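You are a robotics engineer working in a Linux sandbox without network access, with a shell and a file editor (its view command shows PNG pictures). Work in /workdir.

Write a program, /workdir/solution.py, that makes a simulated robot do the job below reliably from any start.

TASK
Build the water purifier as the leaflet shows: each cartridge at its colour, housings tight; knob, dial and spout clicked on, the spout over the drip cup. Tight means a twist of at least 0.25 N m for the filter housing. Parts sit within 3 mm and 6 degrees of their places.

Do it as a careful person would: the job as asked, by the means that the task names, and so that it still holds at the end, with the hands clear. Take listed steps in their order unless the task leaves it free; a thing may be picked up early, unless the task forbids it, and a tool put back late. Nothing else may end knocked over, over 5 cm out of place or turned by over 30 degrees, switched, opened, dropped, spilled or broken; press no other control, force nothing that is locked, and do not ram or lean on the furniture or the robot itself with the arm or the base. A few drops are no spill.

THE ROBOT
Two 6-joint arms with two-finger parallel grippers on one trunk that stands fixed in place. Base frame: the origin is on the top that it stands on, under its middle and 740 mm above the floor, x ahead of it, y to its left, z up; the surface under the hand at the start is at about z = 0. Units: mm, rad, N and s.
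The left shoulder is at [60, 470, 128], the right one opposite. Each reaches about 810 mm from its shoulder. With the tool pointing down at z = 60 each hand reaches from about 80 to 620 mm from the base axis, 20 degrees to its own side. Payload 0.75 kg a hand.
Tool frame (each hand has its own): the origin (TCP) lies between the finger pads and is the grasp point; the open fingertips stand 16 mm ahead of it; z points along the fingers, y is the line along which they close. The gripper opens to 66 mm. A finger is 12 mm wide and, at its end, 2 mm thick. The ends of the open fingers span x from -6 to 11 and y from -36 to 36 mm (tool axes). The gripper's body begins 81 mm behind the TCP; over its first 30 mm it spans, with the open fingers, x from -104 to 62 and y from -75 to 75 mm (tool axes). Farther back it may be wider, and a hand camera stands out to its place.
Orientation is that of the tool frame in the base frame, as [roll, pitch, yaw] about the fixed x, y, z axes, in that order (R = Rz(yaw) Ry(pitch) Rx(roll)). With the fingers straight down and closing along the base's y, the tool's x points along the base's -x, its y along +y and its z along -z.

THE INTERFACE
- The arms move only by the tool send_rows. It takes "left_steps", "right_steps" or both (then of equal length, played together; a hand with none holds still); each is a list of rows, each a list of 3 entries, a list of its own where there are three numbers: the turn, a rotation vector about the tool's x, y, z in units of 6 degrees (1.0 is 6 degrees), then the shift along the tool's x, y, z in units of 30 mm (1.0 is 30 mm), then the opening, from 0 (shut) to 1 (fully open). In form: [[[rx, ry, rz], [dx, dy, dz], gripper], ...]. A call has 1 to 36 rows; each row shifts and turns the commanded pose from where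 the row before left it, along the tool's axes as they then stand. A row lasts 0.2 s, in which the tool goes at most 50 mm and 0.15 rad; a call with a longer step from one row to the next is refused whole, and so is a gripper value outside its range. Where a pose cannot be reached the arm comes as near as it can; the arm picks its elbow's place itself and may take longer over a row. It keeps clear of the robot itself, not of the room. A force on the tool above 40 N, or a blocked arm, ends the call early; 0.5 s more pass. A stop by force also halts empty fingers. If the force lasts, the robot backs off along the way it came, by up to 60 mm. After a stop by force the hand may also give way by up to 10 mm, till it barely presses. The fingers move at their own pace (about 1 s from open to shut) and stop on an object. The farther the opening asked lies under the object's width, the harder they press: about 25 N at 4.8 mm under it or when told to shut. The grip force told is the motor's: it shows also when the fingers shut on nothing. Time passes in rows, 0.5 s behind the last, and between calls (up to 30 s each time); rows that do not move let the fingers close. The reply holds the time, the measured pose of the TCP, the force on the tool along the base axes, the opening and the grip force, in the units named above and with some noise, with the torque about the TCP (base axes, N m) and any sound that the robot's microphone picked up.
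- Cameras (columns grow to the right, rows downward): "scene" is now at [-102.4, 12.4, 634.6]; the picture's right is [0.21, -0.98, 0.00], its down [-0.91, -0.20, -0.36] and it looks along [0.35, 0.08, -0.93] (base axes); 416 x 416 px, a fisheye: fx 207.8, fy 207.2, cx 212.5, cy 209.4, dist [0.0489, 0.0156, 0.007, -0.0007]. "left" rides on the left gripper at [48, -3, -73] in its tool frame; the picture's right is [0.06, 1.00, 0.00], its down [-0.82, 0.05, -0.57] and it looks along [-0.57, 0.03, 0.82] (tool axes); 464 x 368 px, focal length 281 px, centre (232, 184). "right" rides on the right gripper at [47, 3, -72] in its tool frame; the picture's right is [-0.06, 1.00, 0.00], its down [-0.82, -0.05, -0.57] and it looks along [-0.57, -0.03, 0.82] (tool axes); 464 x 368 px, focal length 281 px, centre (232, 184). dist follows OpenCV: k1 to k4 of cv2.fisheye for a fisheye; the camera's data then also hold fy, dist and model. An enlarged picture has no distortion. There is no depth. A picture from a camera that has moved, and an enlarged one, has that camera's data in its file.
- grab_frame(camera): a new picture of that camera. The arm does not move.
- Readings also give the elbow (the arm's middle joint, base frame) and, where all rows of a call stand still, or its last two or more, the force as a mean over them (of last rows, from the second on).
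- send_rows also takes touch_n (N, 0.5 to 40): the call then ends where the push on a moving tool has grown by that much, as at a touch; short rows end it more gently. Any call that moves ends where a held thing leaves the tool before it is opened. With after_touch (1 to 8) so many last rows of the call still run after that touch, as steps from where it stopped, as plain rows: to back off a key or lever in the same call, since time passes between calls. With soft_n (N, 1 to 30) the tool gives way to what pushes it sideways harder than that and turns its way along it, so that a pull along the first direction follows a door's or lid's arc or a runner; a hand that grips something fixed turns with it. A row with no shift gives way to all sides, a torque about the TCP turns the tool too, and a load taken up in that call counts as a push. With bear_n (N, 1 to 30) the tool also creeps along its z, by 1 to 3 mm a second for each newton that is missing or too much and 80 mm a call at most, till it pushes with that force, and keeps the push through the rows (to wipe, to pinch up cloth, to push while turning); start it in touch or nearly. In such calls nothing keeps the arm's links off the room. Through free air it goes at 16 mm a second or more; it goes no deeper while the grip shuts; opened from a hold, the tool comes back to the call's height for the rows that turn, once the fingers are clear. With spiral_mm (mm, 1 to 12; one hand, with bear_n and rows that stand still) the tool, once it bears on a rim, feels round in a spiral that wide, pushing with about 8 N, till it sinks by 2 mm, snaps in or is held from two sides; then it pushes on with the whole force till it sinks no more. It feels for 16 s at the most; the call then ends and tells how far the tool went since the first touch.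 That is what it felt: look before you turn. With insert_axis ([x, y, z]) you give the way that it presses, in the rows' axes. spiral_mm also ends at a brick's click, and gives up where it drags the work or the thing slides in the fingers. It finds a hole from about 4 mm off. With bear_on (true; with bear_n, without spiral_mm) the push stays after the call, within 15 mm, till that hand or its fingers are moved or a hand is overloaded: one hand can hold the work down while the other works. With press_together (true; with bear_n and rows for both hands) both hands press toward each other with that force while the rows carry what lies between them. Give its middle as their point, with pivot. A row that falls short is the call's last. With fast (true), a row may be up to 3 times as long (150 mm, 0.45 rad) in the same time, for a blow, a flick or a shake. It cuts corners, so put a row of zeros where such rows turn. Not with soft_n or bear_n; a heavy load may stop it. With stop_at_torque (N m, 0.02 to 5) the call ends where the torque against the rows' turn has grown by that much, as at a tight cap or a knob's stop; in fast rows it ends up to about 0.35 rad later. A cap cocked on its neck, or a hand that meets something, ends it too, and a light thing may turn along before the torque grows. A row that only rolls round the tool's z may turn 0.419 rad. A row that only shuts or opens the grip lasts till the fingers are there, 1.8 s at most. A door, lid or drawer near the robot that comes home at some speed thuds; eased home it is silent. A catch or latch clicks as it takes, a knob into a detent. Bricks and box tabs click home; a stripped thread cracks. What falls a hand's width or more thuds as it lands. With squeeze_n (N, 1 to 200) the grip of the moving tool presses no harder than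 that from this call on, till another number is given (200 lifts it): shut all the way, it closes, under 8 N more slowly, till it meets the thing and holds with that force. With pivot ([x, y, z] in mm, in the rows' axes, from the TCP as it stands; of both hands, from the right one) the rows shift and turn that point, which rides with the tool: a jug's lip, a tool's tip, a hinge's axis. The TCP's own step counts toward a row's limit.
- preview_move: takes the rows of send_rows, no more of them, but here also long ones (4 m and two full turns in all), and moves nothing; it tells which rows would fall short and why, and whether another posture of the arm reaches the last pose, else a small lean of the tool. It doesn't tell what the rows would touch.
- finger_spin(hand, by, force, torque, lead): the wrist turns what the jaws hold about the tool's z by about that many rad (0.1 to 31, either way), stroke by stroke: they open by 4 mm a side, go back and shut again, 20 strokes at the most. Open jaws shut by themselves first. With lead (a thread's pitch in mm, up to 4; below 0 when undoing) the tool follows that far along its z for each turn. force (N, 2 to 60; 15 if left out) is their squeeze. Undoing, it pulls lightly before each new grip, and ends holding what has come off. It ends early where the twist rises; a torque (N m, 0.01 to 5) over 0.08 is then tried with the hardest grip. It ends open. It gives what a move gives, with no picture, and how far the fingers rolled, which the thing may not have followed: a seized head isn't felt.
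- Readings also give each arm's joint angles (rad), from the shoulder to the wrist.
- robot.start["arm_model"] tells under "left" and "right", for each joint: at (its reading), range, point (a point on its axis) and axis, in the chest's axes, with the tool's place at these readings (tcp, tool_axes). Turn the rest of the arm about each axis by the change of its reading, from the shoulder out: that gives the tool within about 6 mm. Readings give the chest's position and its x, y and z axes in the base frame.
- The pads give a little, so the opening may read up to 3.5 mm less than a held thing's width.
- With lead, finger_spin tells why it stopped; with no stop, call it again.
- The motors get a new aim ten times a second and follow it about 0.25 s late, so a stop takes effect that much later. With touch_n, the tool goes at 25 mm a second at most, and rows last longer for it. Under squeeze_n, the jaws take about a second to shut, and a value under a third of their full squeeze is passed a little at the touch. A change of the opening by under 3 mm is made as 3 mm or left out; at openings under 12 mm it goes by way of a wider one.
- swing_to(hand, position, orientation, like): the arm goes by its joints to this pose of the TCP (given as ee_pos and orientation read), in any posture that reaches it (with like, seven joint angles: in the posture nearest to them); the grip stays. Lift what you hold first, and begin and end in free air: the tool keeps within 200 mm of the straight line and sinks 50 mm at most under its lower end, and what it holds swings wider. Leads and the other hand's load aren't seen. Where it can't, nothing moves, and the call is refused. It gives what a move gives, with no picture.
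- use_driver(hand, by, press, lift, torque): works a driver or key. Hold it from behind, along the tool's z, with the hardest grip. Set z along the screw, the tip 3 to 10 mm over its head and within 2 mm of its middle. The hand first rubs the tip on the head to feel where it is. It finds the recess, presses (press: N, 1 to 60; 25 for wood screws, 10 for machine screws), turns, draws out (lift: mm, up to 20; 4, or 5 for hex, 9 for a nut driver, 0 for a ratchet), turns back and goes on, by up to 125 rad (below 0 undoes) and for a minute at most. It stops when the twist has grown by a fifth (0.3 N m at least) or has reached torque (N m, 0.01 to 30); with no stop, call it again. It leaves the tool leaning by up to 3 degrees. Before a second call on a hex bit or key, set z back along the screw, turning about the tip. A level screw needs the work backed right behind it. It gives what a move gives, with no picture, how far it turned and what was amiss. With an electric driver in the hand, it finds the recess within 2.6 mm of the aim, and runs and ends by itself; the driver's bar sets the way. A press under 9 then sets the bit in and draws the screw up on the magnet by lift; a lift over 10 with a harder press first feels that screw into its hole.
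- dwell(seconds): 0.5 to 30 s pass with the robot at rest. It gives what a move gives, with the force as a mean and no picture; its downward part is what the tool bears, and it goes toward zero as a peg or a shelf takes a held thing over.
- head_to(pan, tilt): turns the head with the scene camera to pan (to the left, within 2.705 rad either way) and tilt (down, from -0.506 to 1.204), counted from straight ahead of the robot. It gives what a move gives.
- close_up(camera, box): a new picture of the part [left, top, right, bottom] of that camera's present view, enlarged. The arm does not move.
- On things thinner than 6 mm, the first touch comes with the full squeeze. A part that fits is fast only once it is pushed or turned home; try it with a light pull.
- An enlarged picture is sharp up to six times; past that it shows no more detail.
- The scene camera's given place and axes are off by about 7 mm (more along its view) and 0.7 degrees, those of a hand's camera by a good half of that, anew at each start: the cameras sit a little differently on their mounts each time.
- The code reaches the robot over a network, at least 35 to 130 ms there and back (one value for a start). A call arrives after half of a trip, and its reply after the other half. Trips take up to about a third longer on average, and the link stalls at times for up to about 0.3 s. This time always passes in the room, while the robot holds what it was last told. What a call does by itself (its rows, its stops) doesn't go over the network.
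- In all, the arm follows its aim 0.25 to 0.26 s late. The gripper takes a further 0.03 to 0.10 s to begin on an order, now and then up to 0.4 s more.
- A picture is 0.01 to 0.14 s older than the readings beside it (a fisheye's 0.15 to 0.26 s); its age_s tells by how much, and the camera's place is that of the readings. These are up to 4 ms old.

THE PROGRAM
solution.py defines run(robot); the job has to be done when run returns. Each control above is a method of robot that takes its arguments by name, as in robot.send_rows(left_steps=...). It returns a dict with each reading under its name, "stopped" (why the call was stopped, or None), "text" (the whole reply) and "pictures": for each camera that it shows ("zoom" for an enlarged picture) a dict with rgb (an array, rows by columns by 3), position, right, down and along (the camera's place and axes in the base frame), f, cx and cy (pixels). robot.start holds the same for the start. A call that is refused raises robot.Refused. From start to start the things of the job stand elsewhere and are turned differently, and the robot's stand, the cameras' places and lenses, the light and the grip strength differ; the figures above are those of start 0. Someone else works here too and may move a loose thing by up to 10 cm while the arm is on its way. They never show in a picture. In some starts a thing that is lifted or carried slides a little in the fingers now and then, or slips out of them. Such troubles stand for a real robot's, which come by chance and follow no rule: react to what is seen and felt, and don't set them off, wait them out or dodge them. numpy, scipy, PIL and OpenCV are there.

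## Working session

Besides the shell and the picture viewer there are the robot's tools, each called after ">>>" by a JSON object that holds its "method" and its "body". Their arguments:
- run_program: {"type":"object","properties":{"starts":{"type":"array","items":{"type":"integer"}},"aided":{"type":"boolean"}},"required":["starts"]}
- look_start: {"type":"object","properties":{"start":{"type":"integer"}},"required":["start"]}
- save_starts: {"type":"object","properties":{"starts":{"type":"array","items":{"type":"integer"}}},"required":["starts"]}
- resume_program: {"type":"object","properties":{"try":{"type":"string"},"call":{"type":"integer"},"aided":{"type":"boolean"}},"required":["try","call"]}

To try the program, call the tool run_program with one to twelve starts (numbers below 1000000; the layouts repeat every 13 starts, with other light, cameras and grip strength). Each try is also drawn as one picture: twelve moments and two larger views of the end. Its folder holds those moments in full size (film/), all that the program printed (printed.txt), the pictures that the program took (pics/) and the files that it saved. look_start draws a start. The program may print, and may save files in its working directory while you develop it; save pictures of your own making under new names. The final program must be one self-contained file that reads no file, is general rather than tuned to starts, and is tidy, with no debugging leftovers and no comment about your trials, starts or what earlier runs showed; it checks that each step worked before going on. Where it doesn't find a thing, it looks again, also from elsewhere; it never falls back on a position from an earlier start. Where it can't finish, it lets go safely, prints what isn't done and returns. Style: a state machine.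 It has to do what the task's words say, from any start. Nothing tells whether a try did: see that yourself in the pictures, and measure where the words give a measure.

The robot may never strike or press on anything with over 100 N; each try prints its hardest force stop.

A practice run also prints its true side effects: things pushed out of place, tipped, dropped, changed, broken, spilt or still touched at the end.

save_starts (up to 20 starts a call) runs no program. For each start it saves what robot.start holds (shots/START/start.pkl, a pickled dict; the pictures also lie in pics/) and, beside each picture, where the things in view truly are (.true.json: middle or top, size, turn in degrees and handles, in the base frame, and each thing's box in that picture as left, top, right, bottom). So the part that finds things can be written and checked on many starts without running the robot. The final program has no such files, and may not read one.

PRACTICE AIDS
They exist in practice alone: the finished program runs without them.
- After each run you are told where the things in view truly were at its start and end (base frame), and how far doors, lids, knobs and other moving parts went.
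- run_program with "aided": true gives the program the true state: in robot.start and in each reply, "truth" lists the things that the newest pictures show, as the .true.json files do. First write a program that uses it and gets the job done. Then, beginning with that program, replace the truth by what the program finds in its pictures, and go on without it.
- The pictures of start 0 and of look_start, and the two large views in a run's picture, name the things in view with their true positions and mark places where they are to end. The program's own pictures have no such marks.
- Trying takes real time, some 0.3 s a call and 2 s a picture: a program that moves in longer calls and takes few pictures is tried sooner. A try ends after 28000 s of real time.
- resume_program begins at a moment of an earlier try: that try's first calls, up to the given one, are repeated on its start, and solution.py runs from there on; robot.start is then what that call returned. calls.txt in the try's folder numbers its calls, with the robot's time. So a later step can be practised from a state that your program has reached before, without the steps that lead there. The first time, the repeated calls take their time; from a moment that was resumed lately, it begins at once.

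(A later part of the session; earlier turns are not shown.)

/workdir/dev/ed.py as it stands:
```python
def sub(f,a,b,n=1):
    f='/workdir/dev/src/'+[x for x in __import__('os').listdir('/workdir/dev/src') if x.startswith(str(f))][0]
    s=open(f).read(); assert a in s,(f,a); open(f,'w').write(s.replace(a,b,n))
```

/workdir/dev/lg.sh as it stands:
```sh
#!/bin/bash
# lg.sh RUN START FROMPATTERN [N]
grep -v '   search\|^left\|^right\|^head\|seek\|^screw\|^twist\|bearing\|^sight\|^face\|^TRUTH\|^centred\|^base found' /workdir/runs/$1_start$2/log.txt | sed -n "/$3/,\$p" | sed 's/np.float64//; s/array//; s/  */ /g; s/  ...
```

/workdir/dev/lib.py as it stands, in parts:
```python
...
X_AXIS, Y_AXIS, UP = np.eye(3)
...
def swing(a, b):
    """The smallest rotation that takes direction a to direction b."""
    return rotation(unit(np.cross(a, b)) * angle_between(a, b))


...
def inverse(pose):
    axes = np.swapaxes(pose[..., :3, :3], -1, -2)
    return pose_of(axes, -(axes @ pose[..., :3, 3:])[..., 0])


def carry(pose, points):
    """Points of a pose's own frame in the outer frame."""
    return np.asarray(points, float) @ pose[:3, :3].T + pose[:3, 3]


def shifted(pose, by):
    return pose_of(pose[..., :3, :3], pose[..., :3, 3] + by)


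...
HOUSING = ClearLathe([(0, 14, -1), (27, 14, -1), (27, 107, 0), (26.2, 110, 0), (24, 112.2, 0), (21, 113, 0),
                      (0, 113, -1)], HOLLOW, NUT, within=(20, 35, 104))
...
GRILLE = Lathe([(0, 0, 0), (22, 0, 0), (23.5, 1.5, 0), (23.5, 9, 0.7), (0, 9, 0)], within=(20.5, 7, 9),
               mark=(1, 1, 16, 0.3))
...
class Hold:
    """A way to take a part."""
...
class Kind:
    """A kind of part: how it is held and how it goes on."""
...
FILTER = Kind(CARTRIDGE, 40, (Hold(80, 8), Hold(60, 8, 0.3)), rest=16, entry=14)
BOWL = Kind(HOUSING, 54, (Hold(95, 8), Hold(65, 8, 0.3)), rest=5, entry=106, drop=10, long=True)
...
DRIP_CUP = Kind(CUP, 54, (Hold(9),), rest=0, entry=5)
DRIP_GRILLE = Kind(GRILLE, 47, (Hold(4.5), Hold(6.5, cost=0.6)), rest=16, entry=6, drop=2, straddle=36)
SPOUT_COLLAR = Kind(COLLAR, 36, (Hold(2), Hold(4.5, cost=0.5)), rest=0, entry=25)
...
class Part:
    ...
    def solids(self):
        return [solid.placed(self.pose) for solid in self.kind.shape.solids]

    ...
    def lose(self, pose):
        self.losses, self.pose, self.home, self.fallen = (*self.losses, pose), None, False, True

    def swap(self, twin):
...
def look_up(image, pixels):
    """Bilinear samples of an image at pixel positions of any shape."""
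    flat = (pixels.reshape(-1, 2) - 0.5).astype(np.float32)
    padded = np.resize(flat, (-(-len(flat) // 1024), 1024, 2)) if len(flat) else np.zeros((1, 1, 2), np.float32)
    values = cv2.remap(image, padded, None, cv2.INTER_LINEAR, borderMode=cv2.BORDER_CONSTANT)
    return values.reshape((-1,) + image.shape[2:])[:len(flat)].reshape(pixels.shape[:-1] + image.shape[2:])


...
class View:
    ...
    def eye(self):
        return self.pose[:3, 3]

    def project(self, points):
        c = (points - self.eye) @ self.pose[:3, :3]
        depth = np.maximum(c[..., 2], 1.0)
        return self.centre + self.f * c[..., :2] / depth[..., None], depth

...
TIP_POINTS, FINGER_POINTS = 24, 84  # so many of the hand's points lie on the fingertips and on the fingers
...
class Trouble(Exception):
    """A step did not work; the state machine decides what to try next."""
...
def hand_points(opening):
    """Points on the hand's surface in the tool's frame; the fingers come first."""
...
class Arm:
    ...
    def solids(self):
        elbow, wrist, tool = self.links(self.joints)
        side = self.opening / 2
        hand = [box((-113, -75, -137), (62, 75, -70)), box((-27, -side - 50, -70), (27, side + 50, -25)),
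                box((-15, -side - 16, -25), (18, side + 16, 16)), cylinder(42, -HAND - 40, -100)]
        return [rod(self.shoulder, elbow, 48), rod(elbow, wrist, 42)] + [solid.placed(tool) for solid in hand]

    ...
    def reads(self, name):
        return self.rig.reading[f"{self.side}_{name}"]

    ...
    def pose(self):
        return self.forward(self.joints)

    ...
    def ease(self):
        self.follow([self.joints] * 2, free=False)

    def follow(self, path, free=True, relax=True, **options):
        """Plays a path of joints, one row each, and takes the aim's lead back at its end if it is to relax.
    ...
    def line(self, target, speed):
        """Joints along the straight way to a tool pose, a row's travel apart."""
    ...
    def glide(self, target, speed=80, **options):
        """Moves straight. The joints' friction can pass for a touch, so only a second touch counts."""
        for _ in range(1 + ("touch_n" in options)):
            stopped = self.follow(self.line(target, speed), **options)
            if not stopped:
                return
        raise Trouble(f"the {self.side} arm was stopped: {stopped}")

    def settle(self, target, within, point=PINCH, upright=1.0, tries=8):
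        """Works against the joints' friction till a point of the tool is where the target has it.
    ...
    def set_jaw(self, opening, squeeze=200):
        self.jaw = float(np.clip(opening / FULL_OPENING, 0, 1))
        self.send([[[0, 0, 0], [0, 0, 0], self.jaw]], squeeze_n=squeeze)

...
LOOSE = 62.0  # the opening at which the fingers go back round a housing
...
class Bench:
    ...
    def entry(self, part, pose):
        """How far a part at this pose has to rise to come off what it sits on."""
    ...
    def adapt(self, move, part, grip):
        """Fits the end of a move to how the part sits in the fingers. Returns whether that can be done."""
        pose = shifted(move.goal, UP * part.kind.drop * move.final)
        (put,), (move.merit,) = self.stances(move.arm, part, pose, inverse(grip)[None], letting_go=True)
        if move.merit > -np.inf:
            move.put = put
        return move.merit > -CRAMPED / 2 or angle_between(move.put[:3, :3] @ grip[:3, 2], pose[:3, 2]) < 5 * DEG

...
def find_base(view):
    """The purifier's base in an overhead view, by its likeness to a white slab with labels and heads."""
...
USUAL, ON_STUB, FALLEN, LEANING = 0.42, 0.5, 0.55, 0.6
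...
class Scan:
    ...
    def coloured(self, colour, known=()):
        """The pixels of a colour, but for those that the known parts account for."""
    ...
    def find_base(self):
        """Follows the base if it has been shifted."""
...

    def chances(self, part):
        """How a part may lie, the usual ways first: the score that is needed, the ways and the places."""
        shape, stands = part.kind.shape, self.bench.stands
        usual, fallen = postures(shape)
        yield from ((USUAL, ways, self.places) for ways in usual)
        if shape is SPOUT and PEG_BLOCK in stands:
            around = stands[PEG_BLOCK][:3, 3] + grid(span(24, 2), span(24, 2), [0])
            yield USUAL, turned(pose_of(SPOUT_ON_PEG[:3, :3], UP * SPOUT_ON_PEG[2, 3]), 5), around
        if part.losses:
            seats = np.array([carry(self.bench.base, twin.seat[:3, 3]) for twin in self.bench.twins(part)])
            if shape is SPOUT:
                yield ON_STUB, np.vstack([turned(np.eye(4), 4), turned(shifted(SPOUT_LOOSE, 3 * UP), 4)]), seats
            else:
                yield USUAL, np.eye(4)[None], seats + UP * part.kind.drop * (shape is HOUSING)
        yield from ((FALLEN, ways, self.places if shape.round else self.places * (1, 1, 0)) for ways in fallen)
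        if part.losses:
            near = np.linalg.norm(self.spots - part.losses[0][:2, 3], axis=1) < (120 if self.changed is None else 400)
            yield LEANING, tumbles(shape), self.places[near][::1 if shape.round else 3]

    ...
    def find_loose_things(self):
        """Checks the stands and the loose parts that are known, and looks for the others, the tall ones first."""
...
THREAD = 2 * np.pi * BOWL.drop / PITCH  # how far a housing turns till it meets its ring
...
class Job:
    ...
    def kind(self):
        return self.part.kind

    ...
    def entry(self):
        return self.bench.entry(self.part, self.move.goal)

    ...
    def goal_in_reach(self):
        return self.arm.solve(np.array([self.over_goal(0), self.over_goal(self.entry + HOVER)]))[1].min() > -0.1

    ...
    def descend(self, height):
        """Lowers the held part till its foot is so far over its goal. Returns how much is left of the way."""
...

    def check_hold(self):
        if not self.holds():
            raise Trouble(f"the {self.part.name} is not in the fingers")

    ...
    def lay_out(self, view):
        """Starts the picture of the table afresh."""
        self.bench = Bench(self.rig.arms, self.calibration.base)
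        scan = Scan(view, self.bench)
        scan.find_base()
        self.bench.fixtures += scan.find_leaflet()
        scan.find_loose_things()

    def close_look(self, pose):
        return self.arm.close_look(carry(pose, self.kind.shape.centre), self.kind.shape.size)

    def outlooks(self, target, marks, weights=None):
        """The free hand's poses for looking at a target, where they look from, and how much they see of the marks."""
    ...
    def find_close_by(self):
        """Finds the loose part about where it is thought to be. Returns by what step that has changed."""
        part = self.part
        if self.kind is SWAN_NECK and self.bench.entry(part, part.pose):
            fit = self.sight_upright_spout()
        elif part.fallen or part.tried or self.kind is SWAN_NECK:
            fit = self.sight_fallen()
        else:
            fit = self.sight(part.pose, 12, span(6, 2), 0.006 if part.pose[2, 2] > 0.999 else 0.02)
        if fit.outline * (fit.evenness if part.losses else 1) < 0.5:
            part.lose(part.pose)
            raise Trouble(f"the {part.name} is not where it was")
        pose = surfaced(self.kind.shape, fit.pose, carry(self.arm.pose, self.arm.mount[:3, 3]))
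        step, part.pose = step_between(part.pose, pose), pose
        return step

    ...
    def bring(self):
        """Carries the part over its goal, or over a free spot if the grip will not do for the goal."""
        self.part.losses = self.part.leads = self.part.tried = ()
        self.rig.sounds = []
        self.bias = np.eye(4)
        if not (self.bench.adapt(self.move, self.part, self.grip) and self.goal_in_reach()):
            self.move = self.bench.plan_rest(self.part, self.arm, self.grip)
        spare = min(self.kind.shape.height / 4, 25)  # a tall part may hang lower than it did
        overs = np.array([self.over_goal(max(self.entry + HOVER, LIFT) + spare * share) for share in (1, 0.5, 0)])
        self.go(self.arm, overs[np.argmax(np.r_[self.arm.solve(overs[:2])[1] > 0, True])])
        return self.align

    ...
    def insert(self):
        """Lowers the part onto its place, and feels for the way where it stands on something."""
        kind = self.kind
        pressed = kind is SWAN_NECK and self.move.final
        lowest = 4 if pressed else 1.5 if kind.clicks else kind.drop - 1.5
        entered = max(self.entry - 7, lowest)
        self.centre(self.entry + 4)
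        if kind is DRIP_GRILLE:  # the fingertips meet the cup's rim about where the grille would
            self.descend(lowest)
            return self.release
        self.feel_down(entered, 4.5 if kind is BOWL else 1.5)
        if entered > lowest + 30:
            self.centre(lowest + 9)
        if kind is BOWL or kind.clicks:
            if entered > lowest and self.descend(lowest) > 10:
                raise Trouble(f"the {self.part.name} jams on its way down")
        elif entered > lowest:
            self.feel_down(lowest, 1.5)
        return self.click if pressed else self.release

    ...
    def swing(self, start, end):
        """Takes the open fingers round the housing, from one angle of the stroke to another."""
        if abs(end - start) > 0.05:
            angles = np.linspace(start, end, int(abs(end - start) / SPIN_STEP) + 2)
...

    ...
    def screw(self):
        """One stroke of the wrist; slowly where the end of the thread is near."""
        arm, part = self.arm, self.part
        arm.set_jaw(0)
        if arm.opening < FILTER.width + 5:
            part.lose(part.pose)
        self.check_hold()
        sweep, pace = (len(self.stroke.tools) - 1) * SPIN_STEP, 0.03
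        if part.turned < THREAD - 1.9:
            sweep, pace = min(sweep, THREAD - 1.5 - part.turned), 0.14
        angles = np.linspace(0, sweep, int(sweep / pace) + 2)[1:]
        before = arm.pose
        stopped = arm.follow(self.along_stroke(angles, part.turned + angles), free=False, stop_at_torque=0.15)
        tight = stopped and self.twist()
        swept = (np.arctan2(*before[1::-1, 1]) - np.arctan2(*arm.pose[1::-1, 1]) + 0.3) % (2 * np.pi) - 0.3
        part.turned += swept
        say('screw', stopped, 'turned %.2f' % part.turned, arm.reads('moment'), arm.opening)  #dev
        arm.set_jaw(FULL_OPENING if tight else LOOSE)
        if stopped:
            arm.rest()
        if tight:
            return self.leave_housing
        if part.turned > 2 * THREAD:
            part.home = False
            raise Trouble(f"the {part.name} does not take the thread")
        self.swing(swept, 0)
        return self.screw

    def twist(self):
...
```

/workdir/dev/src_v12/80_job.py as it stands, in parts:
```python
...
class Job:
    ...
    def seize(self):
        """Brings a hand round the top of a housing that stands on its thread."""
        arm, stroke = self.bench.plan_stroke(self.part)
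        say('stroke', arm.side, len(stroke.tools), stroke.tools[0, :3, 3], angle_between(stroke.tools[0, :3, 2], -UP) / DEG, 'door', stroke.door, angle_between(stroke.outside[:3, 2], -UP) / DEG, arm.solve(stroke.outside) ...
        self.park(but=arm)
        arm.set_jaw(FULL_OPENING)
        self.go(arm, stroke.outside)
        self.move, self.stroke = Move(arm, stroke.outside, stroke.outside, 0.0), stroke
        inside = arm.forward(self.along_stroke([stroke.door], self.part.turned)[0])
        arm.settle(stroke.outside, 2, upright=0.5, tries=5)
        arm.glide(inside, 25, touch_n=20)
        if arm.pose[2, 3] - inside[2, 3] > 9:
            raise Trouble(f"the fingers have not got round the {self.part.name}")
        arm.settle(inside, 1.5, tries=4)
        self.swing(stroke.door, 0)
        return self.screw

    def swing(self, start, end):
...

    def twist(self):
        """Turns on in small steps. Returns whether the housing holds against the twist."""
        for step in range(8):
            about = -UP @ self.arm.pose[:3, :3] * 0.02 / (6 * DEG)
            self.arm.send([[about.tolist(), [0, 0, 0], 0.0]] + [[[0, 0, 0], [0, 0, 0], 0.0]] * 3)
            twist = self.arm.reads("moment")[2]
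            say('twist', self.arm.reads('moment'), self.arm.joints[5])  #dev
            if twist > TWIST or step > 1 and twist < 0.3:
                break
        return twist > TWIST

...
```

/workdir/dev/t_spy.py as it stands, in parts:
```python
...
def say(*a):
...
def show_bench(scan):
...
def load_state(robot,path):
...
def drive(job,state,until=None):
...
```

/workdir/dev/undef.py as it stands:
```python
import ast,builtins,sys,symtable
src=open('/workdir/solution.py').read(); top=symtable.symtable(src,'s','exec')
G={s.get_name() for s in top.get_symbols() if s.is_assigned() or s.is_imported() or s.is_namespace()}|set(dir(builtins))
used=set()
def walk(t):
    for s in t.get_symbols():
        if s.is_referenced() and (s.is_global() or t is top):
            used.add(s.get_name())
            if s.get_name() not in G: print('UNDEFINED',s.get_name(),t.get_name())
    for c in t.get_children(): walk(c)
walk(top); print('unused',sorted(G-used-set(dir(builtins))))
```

```bash
cd /workdir/dev; grep -h "^screw" ../runs/05[37]_start*/log.txt ../runs/046_start*/log.txt -A1 | grep -B1 "leave_housing" | grep "^screw" | sed 's/.*turned \([0-9.]*\).*/\1/' | sort -n | tr '\n' ' '; python3 -c "print(2*3.14159*10/4)"
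cat > e.py <<'E'
from ed import sub
sub(20,"DRIP_GRILLE = Kind(GRILLE, 47, (Hold(4.5), Hold(6.5, cost=0.6))","DRIP_GRILLE = Kind(GRILLE, 47, (Hold(5), Hold(6.5, cost=0.6))")
sub(20,"""        self.losses, self.pose, self.home, self.fallen = (*self.losses, pose), None, False, True
""","""        self.losses, self.pose, self.fallen = (*self.losses, pose), None, True
        self.home = self.done = False
""")
sub(65,"""    def chances(self, part):""","""    def has_left(self, part):
        \"\"\"Whether the picture shows a part's place, and nothing of its colour there.\"\"\"
        samples = carry(part.pose, part.kind.shape.samples)
        seen = self.seen(samples, self.bench.solids(part))
        pixels = self.view.project(samples[seen])[0]
        return seen.mean() > 0.6 and look_up(self.coloured(part.colour), pixels).mean() < 0.05

    def chances(self, part):""")
sub(65,"""                yield USUAL, np.eye(4)[None], seats + UP * part.kind.drop * (shape is HOUSING)
""","""                yield USUAL, np.eye(4)[None], seats
            if shape is HOUSING:
                yield USUAL, np.eye(4)[None], seats + UP * BOWL.drop
""")
sub(80,"""        scan.find_base()
        scan.find_loose_things()
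        show_bench(scan)  #dev
""","""        scan.find_base()
        for part in self.bench.parts:
            if part.done and part.kind in (FILTER, DRIP_CUP) and scan.has_left(part):
                part.lose(part.pose)
                raise Trouble(f"the {part.name} has come off its seat")
        scan.find_loose_things()
        show_bench(scan)  #dev
""")
sub(80,"""        if fit.outline * (fit.evenness if part.losses else 1) < 0.5:
""","""        faint = self.kind is BOWL and self.bench.entry(part, part.pose)  # its cartridge shows through
        if fit.outline * (fit.evenness if part.losses else 1) < (0.33 if faint else 0.5):
""")
sub(80,"""    def check_hold(self):""","""    def holds_too_low(self):
        \"\"\"Whether the fingertips would meet the cup's rim before the grille is well in. After some tries, it will do.\"\"\"
        tips = carry(inverse(self.grip), hand_points(self.kind.width)[:TIP_POINTS])
        return self.kind is DRIP_GRILLE and self.move.final and tips[:, 2].min() < 2.6 and self.part.tries < 5

    def check_hold(self):""")
sub(80,"""        if not (self.bench.adapt(self.move, self.part, self.grip) and self.goal_in_reach()):
""","""        if not self.bench.adapt(self.move, self.part, self.grip) or not self.goal_in_reach() or self.holds_too_low():
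""")
sub(80,"""        if kind is DRIP_GRILLE:  # the fingertips meet the cup's rim about where the grille would
            self.descend(lowest)
""","""        if kind is DRIP_GRILLE:  # the fingertips meet the cup's rim, and would wedge if they pressed on it
            self.descend(lowest)
            self.arm.ease()
""")
sub(80,"""        if part.turned > 2 * THREAD:
            part.home = False
            raise Trouble(f"the {part.name} does not take the thread")
        self.swing(swept, 0)
        return self.screw
""","""        if part.turned > THREAD + 4:
            self.swing(swept, self.stroke.door)
            return self.rethread
        self.swing(swept, 0)
        return self.screw

    def rethread(self):
        \"\"\"A housing that spins freely has dropped past the start of its thread. Lifts it and sets it on again;
        now and then it is put on anew.\"\"\"
        arm, part = self.arm, self.part
        part.tries += 1
        if part.tries % 4 == 0:
            part.pose, part.home = self.bench.base @ part.seat, False
            raise Trouble(f"the {part.name} does not take the thread")
        arm.set_jaw(0)
        self.check_hold()
        down = arm.pose
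        arm.glide(shifted(down, (BOWL.drop + 6) * UP), 20, touch_n=20)
        say('rethread up', arm.pose[:3, 3] - down[:3, 3], arm.reads('contact_force'))  #dev
        arm.follow(arm.line(shifted(down, (BOWL.drop - 4) * UP), 10), free=False, touch_n=20)
        say('rethread down', arm.pose[:3, 3] - down[:3, 3], arm.reads('contact_force'))  #dev
        arm.ease()
        arm.set_jaw(LOOSE)
        part.turned = 0.0
        self.swing(self.stroke.door, 0)
        return self.screw
""")
E
python3 e.py; python3 undef.py; cat > t_res.py <<'E'
exec(open('/workdir/dev/t_spy.py').read())
def run(robot):
    path,until=open('/workdir/dev/RES').read().split()
    job,state=load_state(robot,path)
    drive(job,state,lambda job,name:name=='choose' and job.bench.parts[int(until)].done)
E
cat build.py; ls ../runs/057_start83/s05[67]*; ls ../runs/057_start88/s0[5-7]*seize*; grep -n "^57[0-9] " ../runs/057_start83/calls.txt | head -3
```

```text
15.68 15.73 15.76 15.76 15.77 15.77 15.79 15.79 15.80 15.80 15.80 15.80 15.81 15.81 15.81 15.81 15.81 15.82 15.83 15.83 15.83 15.83 15.83 15.83 15.83 15.83 15.83 15.85 15.86 15.86 15.86 15.86 15.86 15.86 15.87 15.87 15.88 15.88 15.88 15.88 15.88 15.89 15.89 15.89 15.89 15.89 15.90 15.90 15.90 15.91 15.92 15.92 15.95 15.95 16.01 16.05 16.06 16.08 16.09 16.11 16.12 16.13 16.13 16.14 16.14 16.16 16.16 16.16 16.23 16.30 16.31 16.39 16.39 16.46 16.76 17.12 17.57 17.61 19.61 20.42 20.69 21.82 28.51 15.70795
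unused ['io', 'load_state', 'run', 'sys']
import glob,sys,re
src=''.join(open(f).read() for f in sorted(glob.glob('/workdir/dev/src/*.py')))
open('/workdir/dev/lib.py','w').write(src+'\ndef say(*a): print(*a)\ndef show(*a): pass\ndef note(*a): pass\ndef versus(*a): pass\ndef show_bench(*a): pass\n')
if sys.argv[1:]==['final']:
    src=''.join(l for l in src.splitlines(True) if not l.rstrip().endswith('#dev'))
    open('/workdir/solution.py','w').write(src.rstrip()+'\n')
elif len(sys.argv)>1:
    open('/workdir/solution.py','w').write(src.rstrip()+'\n'+''.join('\n\n'+open(f).read() for f in sys.argv[1:]))
../runs/057_start83/s0573_inspect.pkl
../runs/057_start83/s0573_seize.pkl
../runs/057_start88/s0618_seize.pkl
../runs/057_start88/s0775_seize.pkl
570:570 962.3 s send_rows
571:571 964.1 s send_rows
572:572 965.1 s send_rows
```

```bash
cd /workdir/dev; cat > e.py <<'E'
from ed import sub
s=open('/workdir/dev/src/80_job.py').read()
a=s.index("        if part.turned > THREAD + 4:"); b=s.index("    def twist(self):")
sub(80,s[a:b],'''        if part.turned > 2 * THREAD:
            raise Trouble(f"the {part.name} does not take the thread")
        self.swing(swept, 0)
        return self.screw

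    def rethread(self):
        """A housing that spins freely has dropped past the start of its thread. Lifts it and sets it on again."""
        arm, down = self.arm, self.arm.pose
        self.part.turned = THREAD
        arm.set_jaw(0)
        self.check_hold()
        arm.glide(shifted(down, (BOWL.drop + 6) * UP), 20, touch_n=20)
        say('rethread up', arm.pose[:3, 3] - down[:3, 3], arm.reads('contact_force'))  #dev
        arm.follow(arm.line(shifted(down, (BOWL.drop - 4) * UP), 10), free=False, touch_n=20)
        say('rethread down', arm.pose[:3, 3] - down[:3, 3], arm.reads('contact_force'))  #dev
        arm.ease()
        arm.set_jaw(LOOSE)
        self.part.turned = 0.0
        self.swing(self.stroke.door, 0)
        return self.screw

''')
sub(80,"""        arm.settle(inside, 1.5, tries=4)
""","""        arm.settle(inside, 1.5, tries=4)
        if self.part.turned > 2 * THREAD:
            return self.rethread
""")
E
python3 e.py; python3 undef.py; echo "/workdir/runs/057_start83/s0573_seize.pkl 8" > RES; python3 build.py t_res.py; ./lg.sh 057 83 'does not take' 3 | cut -c1-200; grep -n "seize\|does not take" ../runs/057_start83/log.txt ../runs/057_start88/log.txt | head -20
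```

```text
unused ['io', 'load_state', 'run', 'sys']
TROUBLE screw the filter housing 3 does not take the thread
639:retreat 644:choose 644:survey 653:plan PLAN filter housing 3 right merit 2.02 seat leans 8 8 from [ 416.58 -112.49 41. ] truth [ 1.2 -0.5 9.5 0. 0. ]
653:approach 655:locate TROUBLE locate the filter housing 3 is not where it was
../runs/057_start83/log.txt:507:-- 394 seize 555 real 512
../runs/057_start83/log.txt:557:-- 480 seize 750 real 690
../runs/057_start83/log.txt:610:-- 573 seize 968 real 895
../runs/057_start83/log.txt:632:TROUBLE screw the filter housing 3 does not take the thread
../runs/057_start88/log.txt:565:-- 365 seize 493 real 498
../runs/057_start88/log.txt:648:-- 496 seize 750 real 737
../runs/057_start88/log.txt:688:TROUBLE screw the filter housing 1 does not take the thread
../runs/057_start88/log.txt:716:-- 618 seize 1118 real 1173
../runs/057_start88/log.txt:770:TROUBLE screw the filter housing 1 does not take the thread
../runs/057_start88/log.txt:812:-- 775 seize 1564 real 1692
../runs/057_start88/log.txt:855:-- 853 seize 1758 real 1884
```

>>> {"method": "resume_program", "body": {"try": "057_start83", "call": 573, "aided": true}}

```text
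start 83: the program ran to its end; ended at 1420 s after 118 calls; force stops 0; side effects: none; picture: runs/058_start83/film.png
truly, at the start (base frame, mm): purifier base middle [401.0, -55.0, 28.0], turned -103.0 degrees; sealing ring middle [362.0, 173.0, 17.0], turned -90.0 degrees; sediment cartridge middle [377.0, -386.0, 48.0], turned -158.0 degrees; sealing ring middle [362.0, 263.0, 17.0], turned -90.0 degrees; carbon cartridge middle [348.0, -519.0, 48.0], turned -57.0 degrees; sealing ring middle [361.0, 353.0, 17.0], turned -90.0 degrees; membrane cartridge middle [426.0, -316.0, 48.0], turned -80.0 degrees; spout collar middle [189.0, 72.0, 5.0], turned 56.0 degrees; drip cup middle [198.0, -135.0, 11.0], turned -42.0 degrees; drip grille middle [600.0, 370.0, 5.0], turned -138.0 degrees; filter housing middle [535.0, -316.0, 29.0], turned -65.0 degrees; filter housing middle [501.0, -413.0, 29.0], turned 177.0 degrees; filter housing middle [486.0, -531.0, 29.0], turned -98.0 degrees; swan-neck spout middle [326.0, -274.0, 73.0], turned -90.0 degrees; flow knob middle [205.0, -48.0, 10.0], turned 6.0 degrees; month dial middle [237.0, -251.0, 7.0], turned 8.0 degrees
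truly, at the end (base frame, mm): purifier base middle [400.0, -55.0, 28.0], turned -103.0 degrees; sealing ring middle [421.0, -114.0, 29.0], turned 130.0 degrees; sediment cartridge middle [460.0, 49.0, 90.0], turned -100.0 degrees; sealing ring middle [441.0, -32.0, 29.0], turned -158.0 degrees; carbon cartridge middle [440.0, -33.0, 90.0], turned -3.0 degrees; membrane cartridge middle [422.0, -114.0, 90.0], turned -64.0 degrees; spout collar middle [189.0, 72.0, 5.0], turned 56.0 degrees; drip cup middle [198.0, -135.0, 11.0], turned -42.0 degrees; drip grille middle [600.0, 370.0, 5.0], turned -138.0 degrees; filter housing middle [421.0, -114.0, 87.0], turned -29.0 degrees; filter housing middle [460.0, 49.0, 87.0], turned 62.0 degrees; filter housing middle [440.0, -33.0, 87.0], turned 32.0 degrees; swan-neck spout middle [326.0, -274.0, 73.0], turned -90.0 degrees; flow knob middle [205.0, -48.0, 10.0], turned 6.0 degrees; month dial middle [237.0, -251.0, 7.0], turned 8.0 degrees; peg block middle [348.0, -274.0, 14.0], turned -90.0 degrees
setback: the filter housing 3 does not take the thread
```

```bash
cd /workdir/dev; cut -c1-170 ../runs/058_start83/log.txt | grep -v "^--.*screw" | tail -40
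```

```text
-- 573 seize 968 real 0
stroke right 37 [ 416.58 -112.49  140.  ] 0.0 door 0.0 0.0 0.25516663498330155
screw None turned 4.70 [0.23, -0.31, 0.05] 53.6
screw None turned 9.41 [-0.06, 0.03, 0.04] 53.2
screw None turned 14.12 [0.22, -0.18, 0.05] 53.6
screw None turned 18.83 [0.16, -0.13, 0.08] 53.6
   ! 607 stopped in row 10 (right hand): the torque grew by the amount asked; the commanded pose is now the measured one []
twist [-0.05, -0.05, 0.06] -2.479409002155416
twist [0.02, -0.14, 0.07] -2.4547988272269374
twist [-0.13, 0.12, 0.05] -2.430328467360697
screw stopped in row 10 (right hand): the torque grew by the amount asked; the commanded pose is now the measured one turned 19.14 [-0.13, 0.12, 0.05] 53.6
screw None turned 23.86 [-0.11, -0.01, -0.06] 53.6
   ! 625 stopped in row 15 (right hand): the torque grew by the amount asked; the commanded pose is now the measured one []
twist [-0.07, -0.06, 0.08] -2.3240908416783155
twist [0.04, -0.1, 0.08] -2.298354392041978
twist [-0.13, 0.11, 0.1] -2.277506053452206
screw stopped in row 15 (right hand): the torque grew by the amount asked; the commanded pose is now the measured one turned 24.32 [-0.13, 0.11, 0.1] 53.6
screw None turned 29.04 [-0.21, 0.36, -0.03] 53.6
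screw None turned 33.75 [-0.03, 0.06, -0.01] 53.2
TROUBLE screw the filter housing 3 does not take the thread
-- 648 retreat 1292 real 407
-- 653 choose 1306 real 412
-- 653 seize 1306 real 412
stroke right 37 [ 416.58 -112.49  140.  ] 0.0 door 0.0 0.0 0.25516663498330155
-- 657 rethread 1314 real 416
rethread up [-0.28  0.55 15.61] [1.4, 1.9, 0.0]
rethread down [0.01 0.23 8.79] [0.0, -0.1, -0.6]
screw None turned 4.71 [0.05, 0.13, 0.12] 52.8
screw None turned 9.42 [0.15, -0.25, 0.08] 52.8
screw None turned 14.13 [-0.37, 0.69, 0.01] 53.2
   ! 684 stopped in row 3 (right hand): the torque grew by the amount asked; the commanded pose is now the measured one []
twist [0.02, -0.39, 0.38] -0.7669473831039785
twist [0.1, -0.27, 0.89] -0.7618637712892374
screw stopped in row 3 (right hand): the torque grew by the amount asked; the commanded pose is now the measured one turned 16.11 [0.1, -0.27, 0.89] 53.2
-- 689 leave_housing 1413 real 527
TRUTH filter housing 3 [53. 34.] z[31.0, 144.0] tilt 0 yaw 74 ; [-115.   35.] z[31.0, 144.0] tilt 0 yaw 165 ; [-30.  34.] z[31.0, 144.0] tilt 0 yaw 135 base [400.0, -55.0
```

```bash
cd /workdir/dev; cp -r src src_v13; cat > t_res.py <<'E'
plain_run=run
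def run(robot):
    if robot.start['t']==0: return plain_run(robot)
    path,until=open('/workdir/dev/RES').read().split()
    job,state=load_state(robot,path)
    drive(job,state,lambda job,name:name=='choose' and job.bench.parts[int(until)].done)
E
echo "/workdir/runs/057_start86/s0753_retreat.pkl 12" > RES; python3 build.py t_spy.py t_res.py
```

```text
(no output)
```

>>> {"method": "resume_program", "body": {"try": "057_start86", "call": 753, "aided": true}}

```text
start 86: the program ran to its end; ended at 1822 s after 260 calls; force stops 0; side effects: none; picture: runs/059_start86/film.png
truly, at the start (base frame, mm): purifier base middle [265.0, 42.0, 28.0], turned -179.0 degrees; sealing ring middle [303.0, 270.0, 17.0], turned -61.0 degrees; sediment cartridge middle [181.0, -259.0, 48.0], turned -74.0 degrees; sealing ring middle [259.0, 348.0, 17.0], turned -61.0 degrees; carbon cartridge middle [310.0, -446.0, 48.0], turned 37.0 degrees; sealing ring middle [215.0, 427.0, 17.0], turned -61.0 degrees; membrane cartridge middle [257.0, -288.0, 48.0], turned -115.0 degrees; spout collar middle [217.0, 168.0, 5.0], turned -49.0 degrees; drip cup middle [215.0, -374.0, 11.0], turned 154.0 degrees; drip grille middle [396.0, 353.0, 5.0], turned -85.0 degrees; filter housing middle [383.0, -158.0, 29.0], turned -57.0 degrees; filter housing middle [429.0, -303.0, 29.0], turned 160.0 degrees; filter housing middle [444.0, -401.0, 57.0], turned -96.0 degrees; swan-neck spout middle [251.0, -159.0, 73.0], turned -117.0 degrees; flow knob middle [281.0, -84.0, 10.0], turned 46.0 degrees; month dial middle [127.0, -136.0, 7.0], turned 40.0 degrees
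truly, at the end (base frame, mm): purifier base middle [265.0, 42.0, 28.0], turned -179.0 degrees; sealing ring middle [381.0, 10.0, 29.0], turned -58.0 degrees; sediment cartridge middle [380.0, 9.0, 90.0], turned -139.0 degrees; sealing ring middle [297.0, 8.0, 29.0], turned -136.0 degrees; carbon cartridge middle [296.0, 9.0, 90.0], turned 145.0 degrees; sealing ring middle [213.0, 8.0, 29.0], turned -6.0 degrees; membrane cartridge middle [212.0, 8.0, 90.0], turned 180.0 degrees; spout collar middle [217.0, 168.0, 5.0], turned -49.0 degrees; drip cup middle [143.0, 78.0, 37.0], turned 1.0 degrees; drip grille middle [143.0, 78.0, 47.0], turned -92.0 degrees; filter housing middle [213.0, 8.0, 87.0], turned 154.0 degrees; filter housing middle [381.0, 10.0, 87.0], turned 80.0 degrees; filter housing middle [297.0, 9.0, 87.0], turned 164.0 degrees; swan-neck spout middle [251.0, -159.0, 73.0], turned -117.0 degrees; flow knob middle [216.0, 86.0, 39.0], turned 5.0 degrees; month dial middle [380.0, 88.0, 36.0], turned 135.0 degrees
setback: the drip cup has come off its seat
setback: no hand can bring the drip cup to its place
setback: the drip cup is not in the fingers
setback: the drip cup is not in the fingers
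setback: the drip cup has come off its seat
setback: the drip cup is not where it was
setback: the drip cup is not where it was
```

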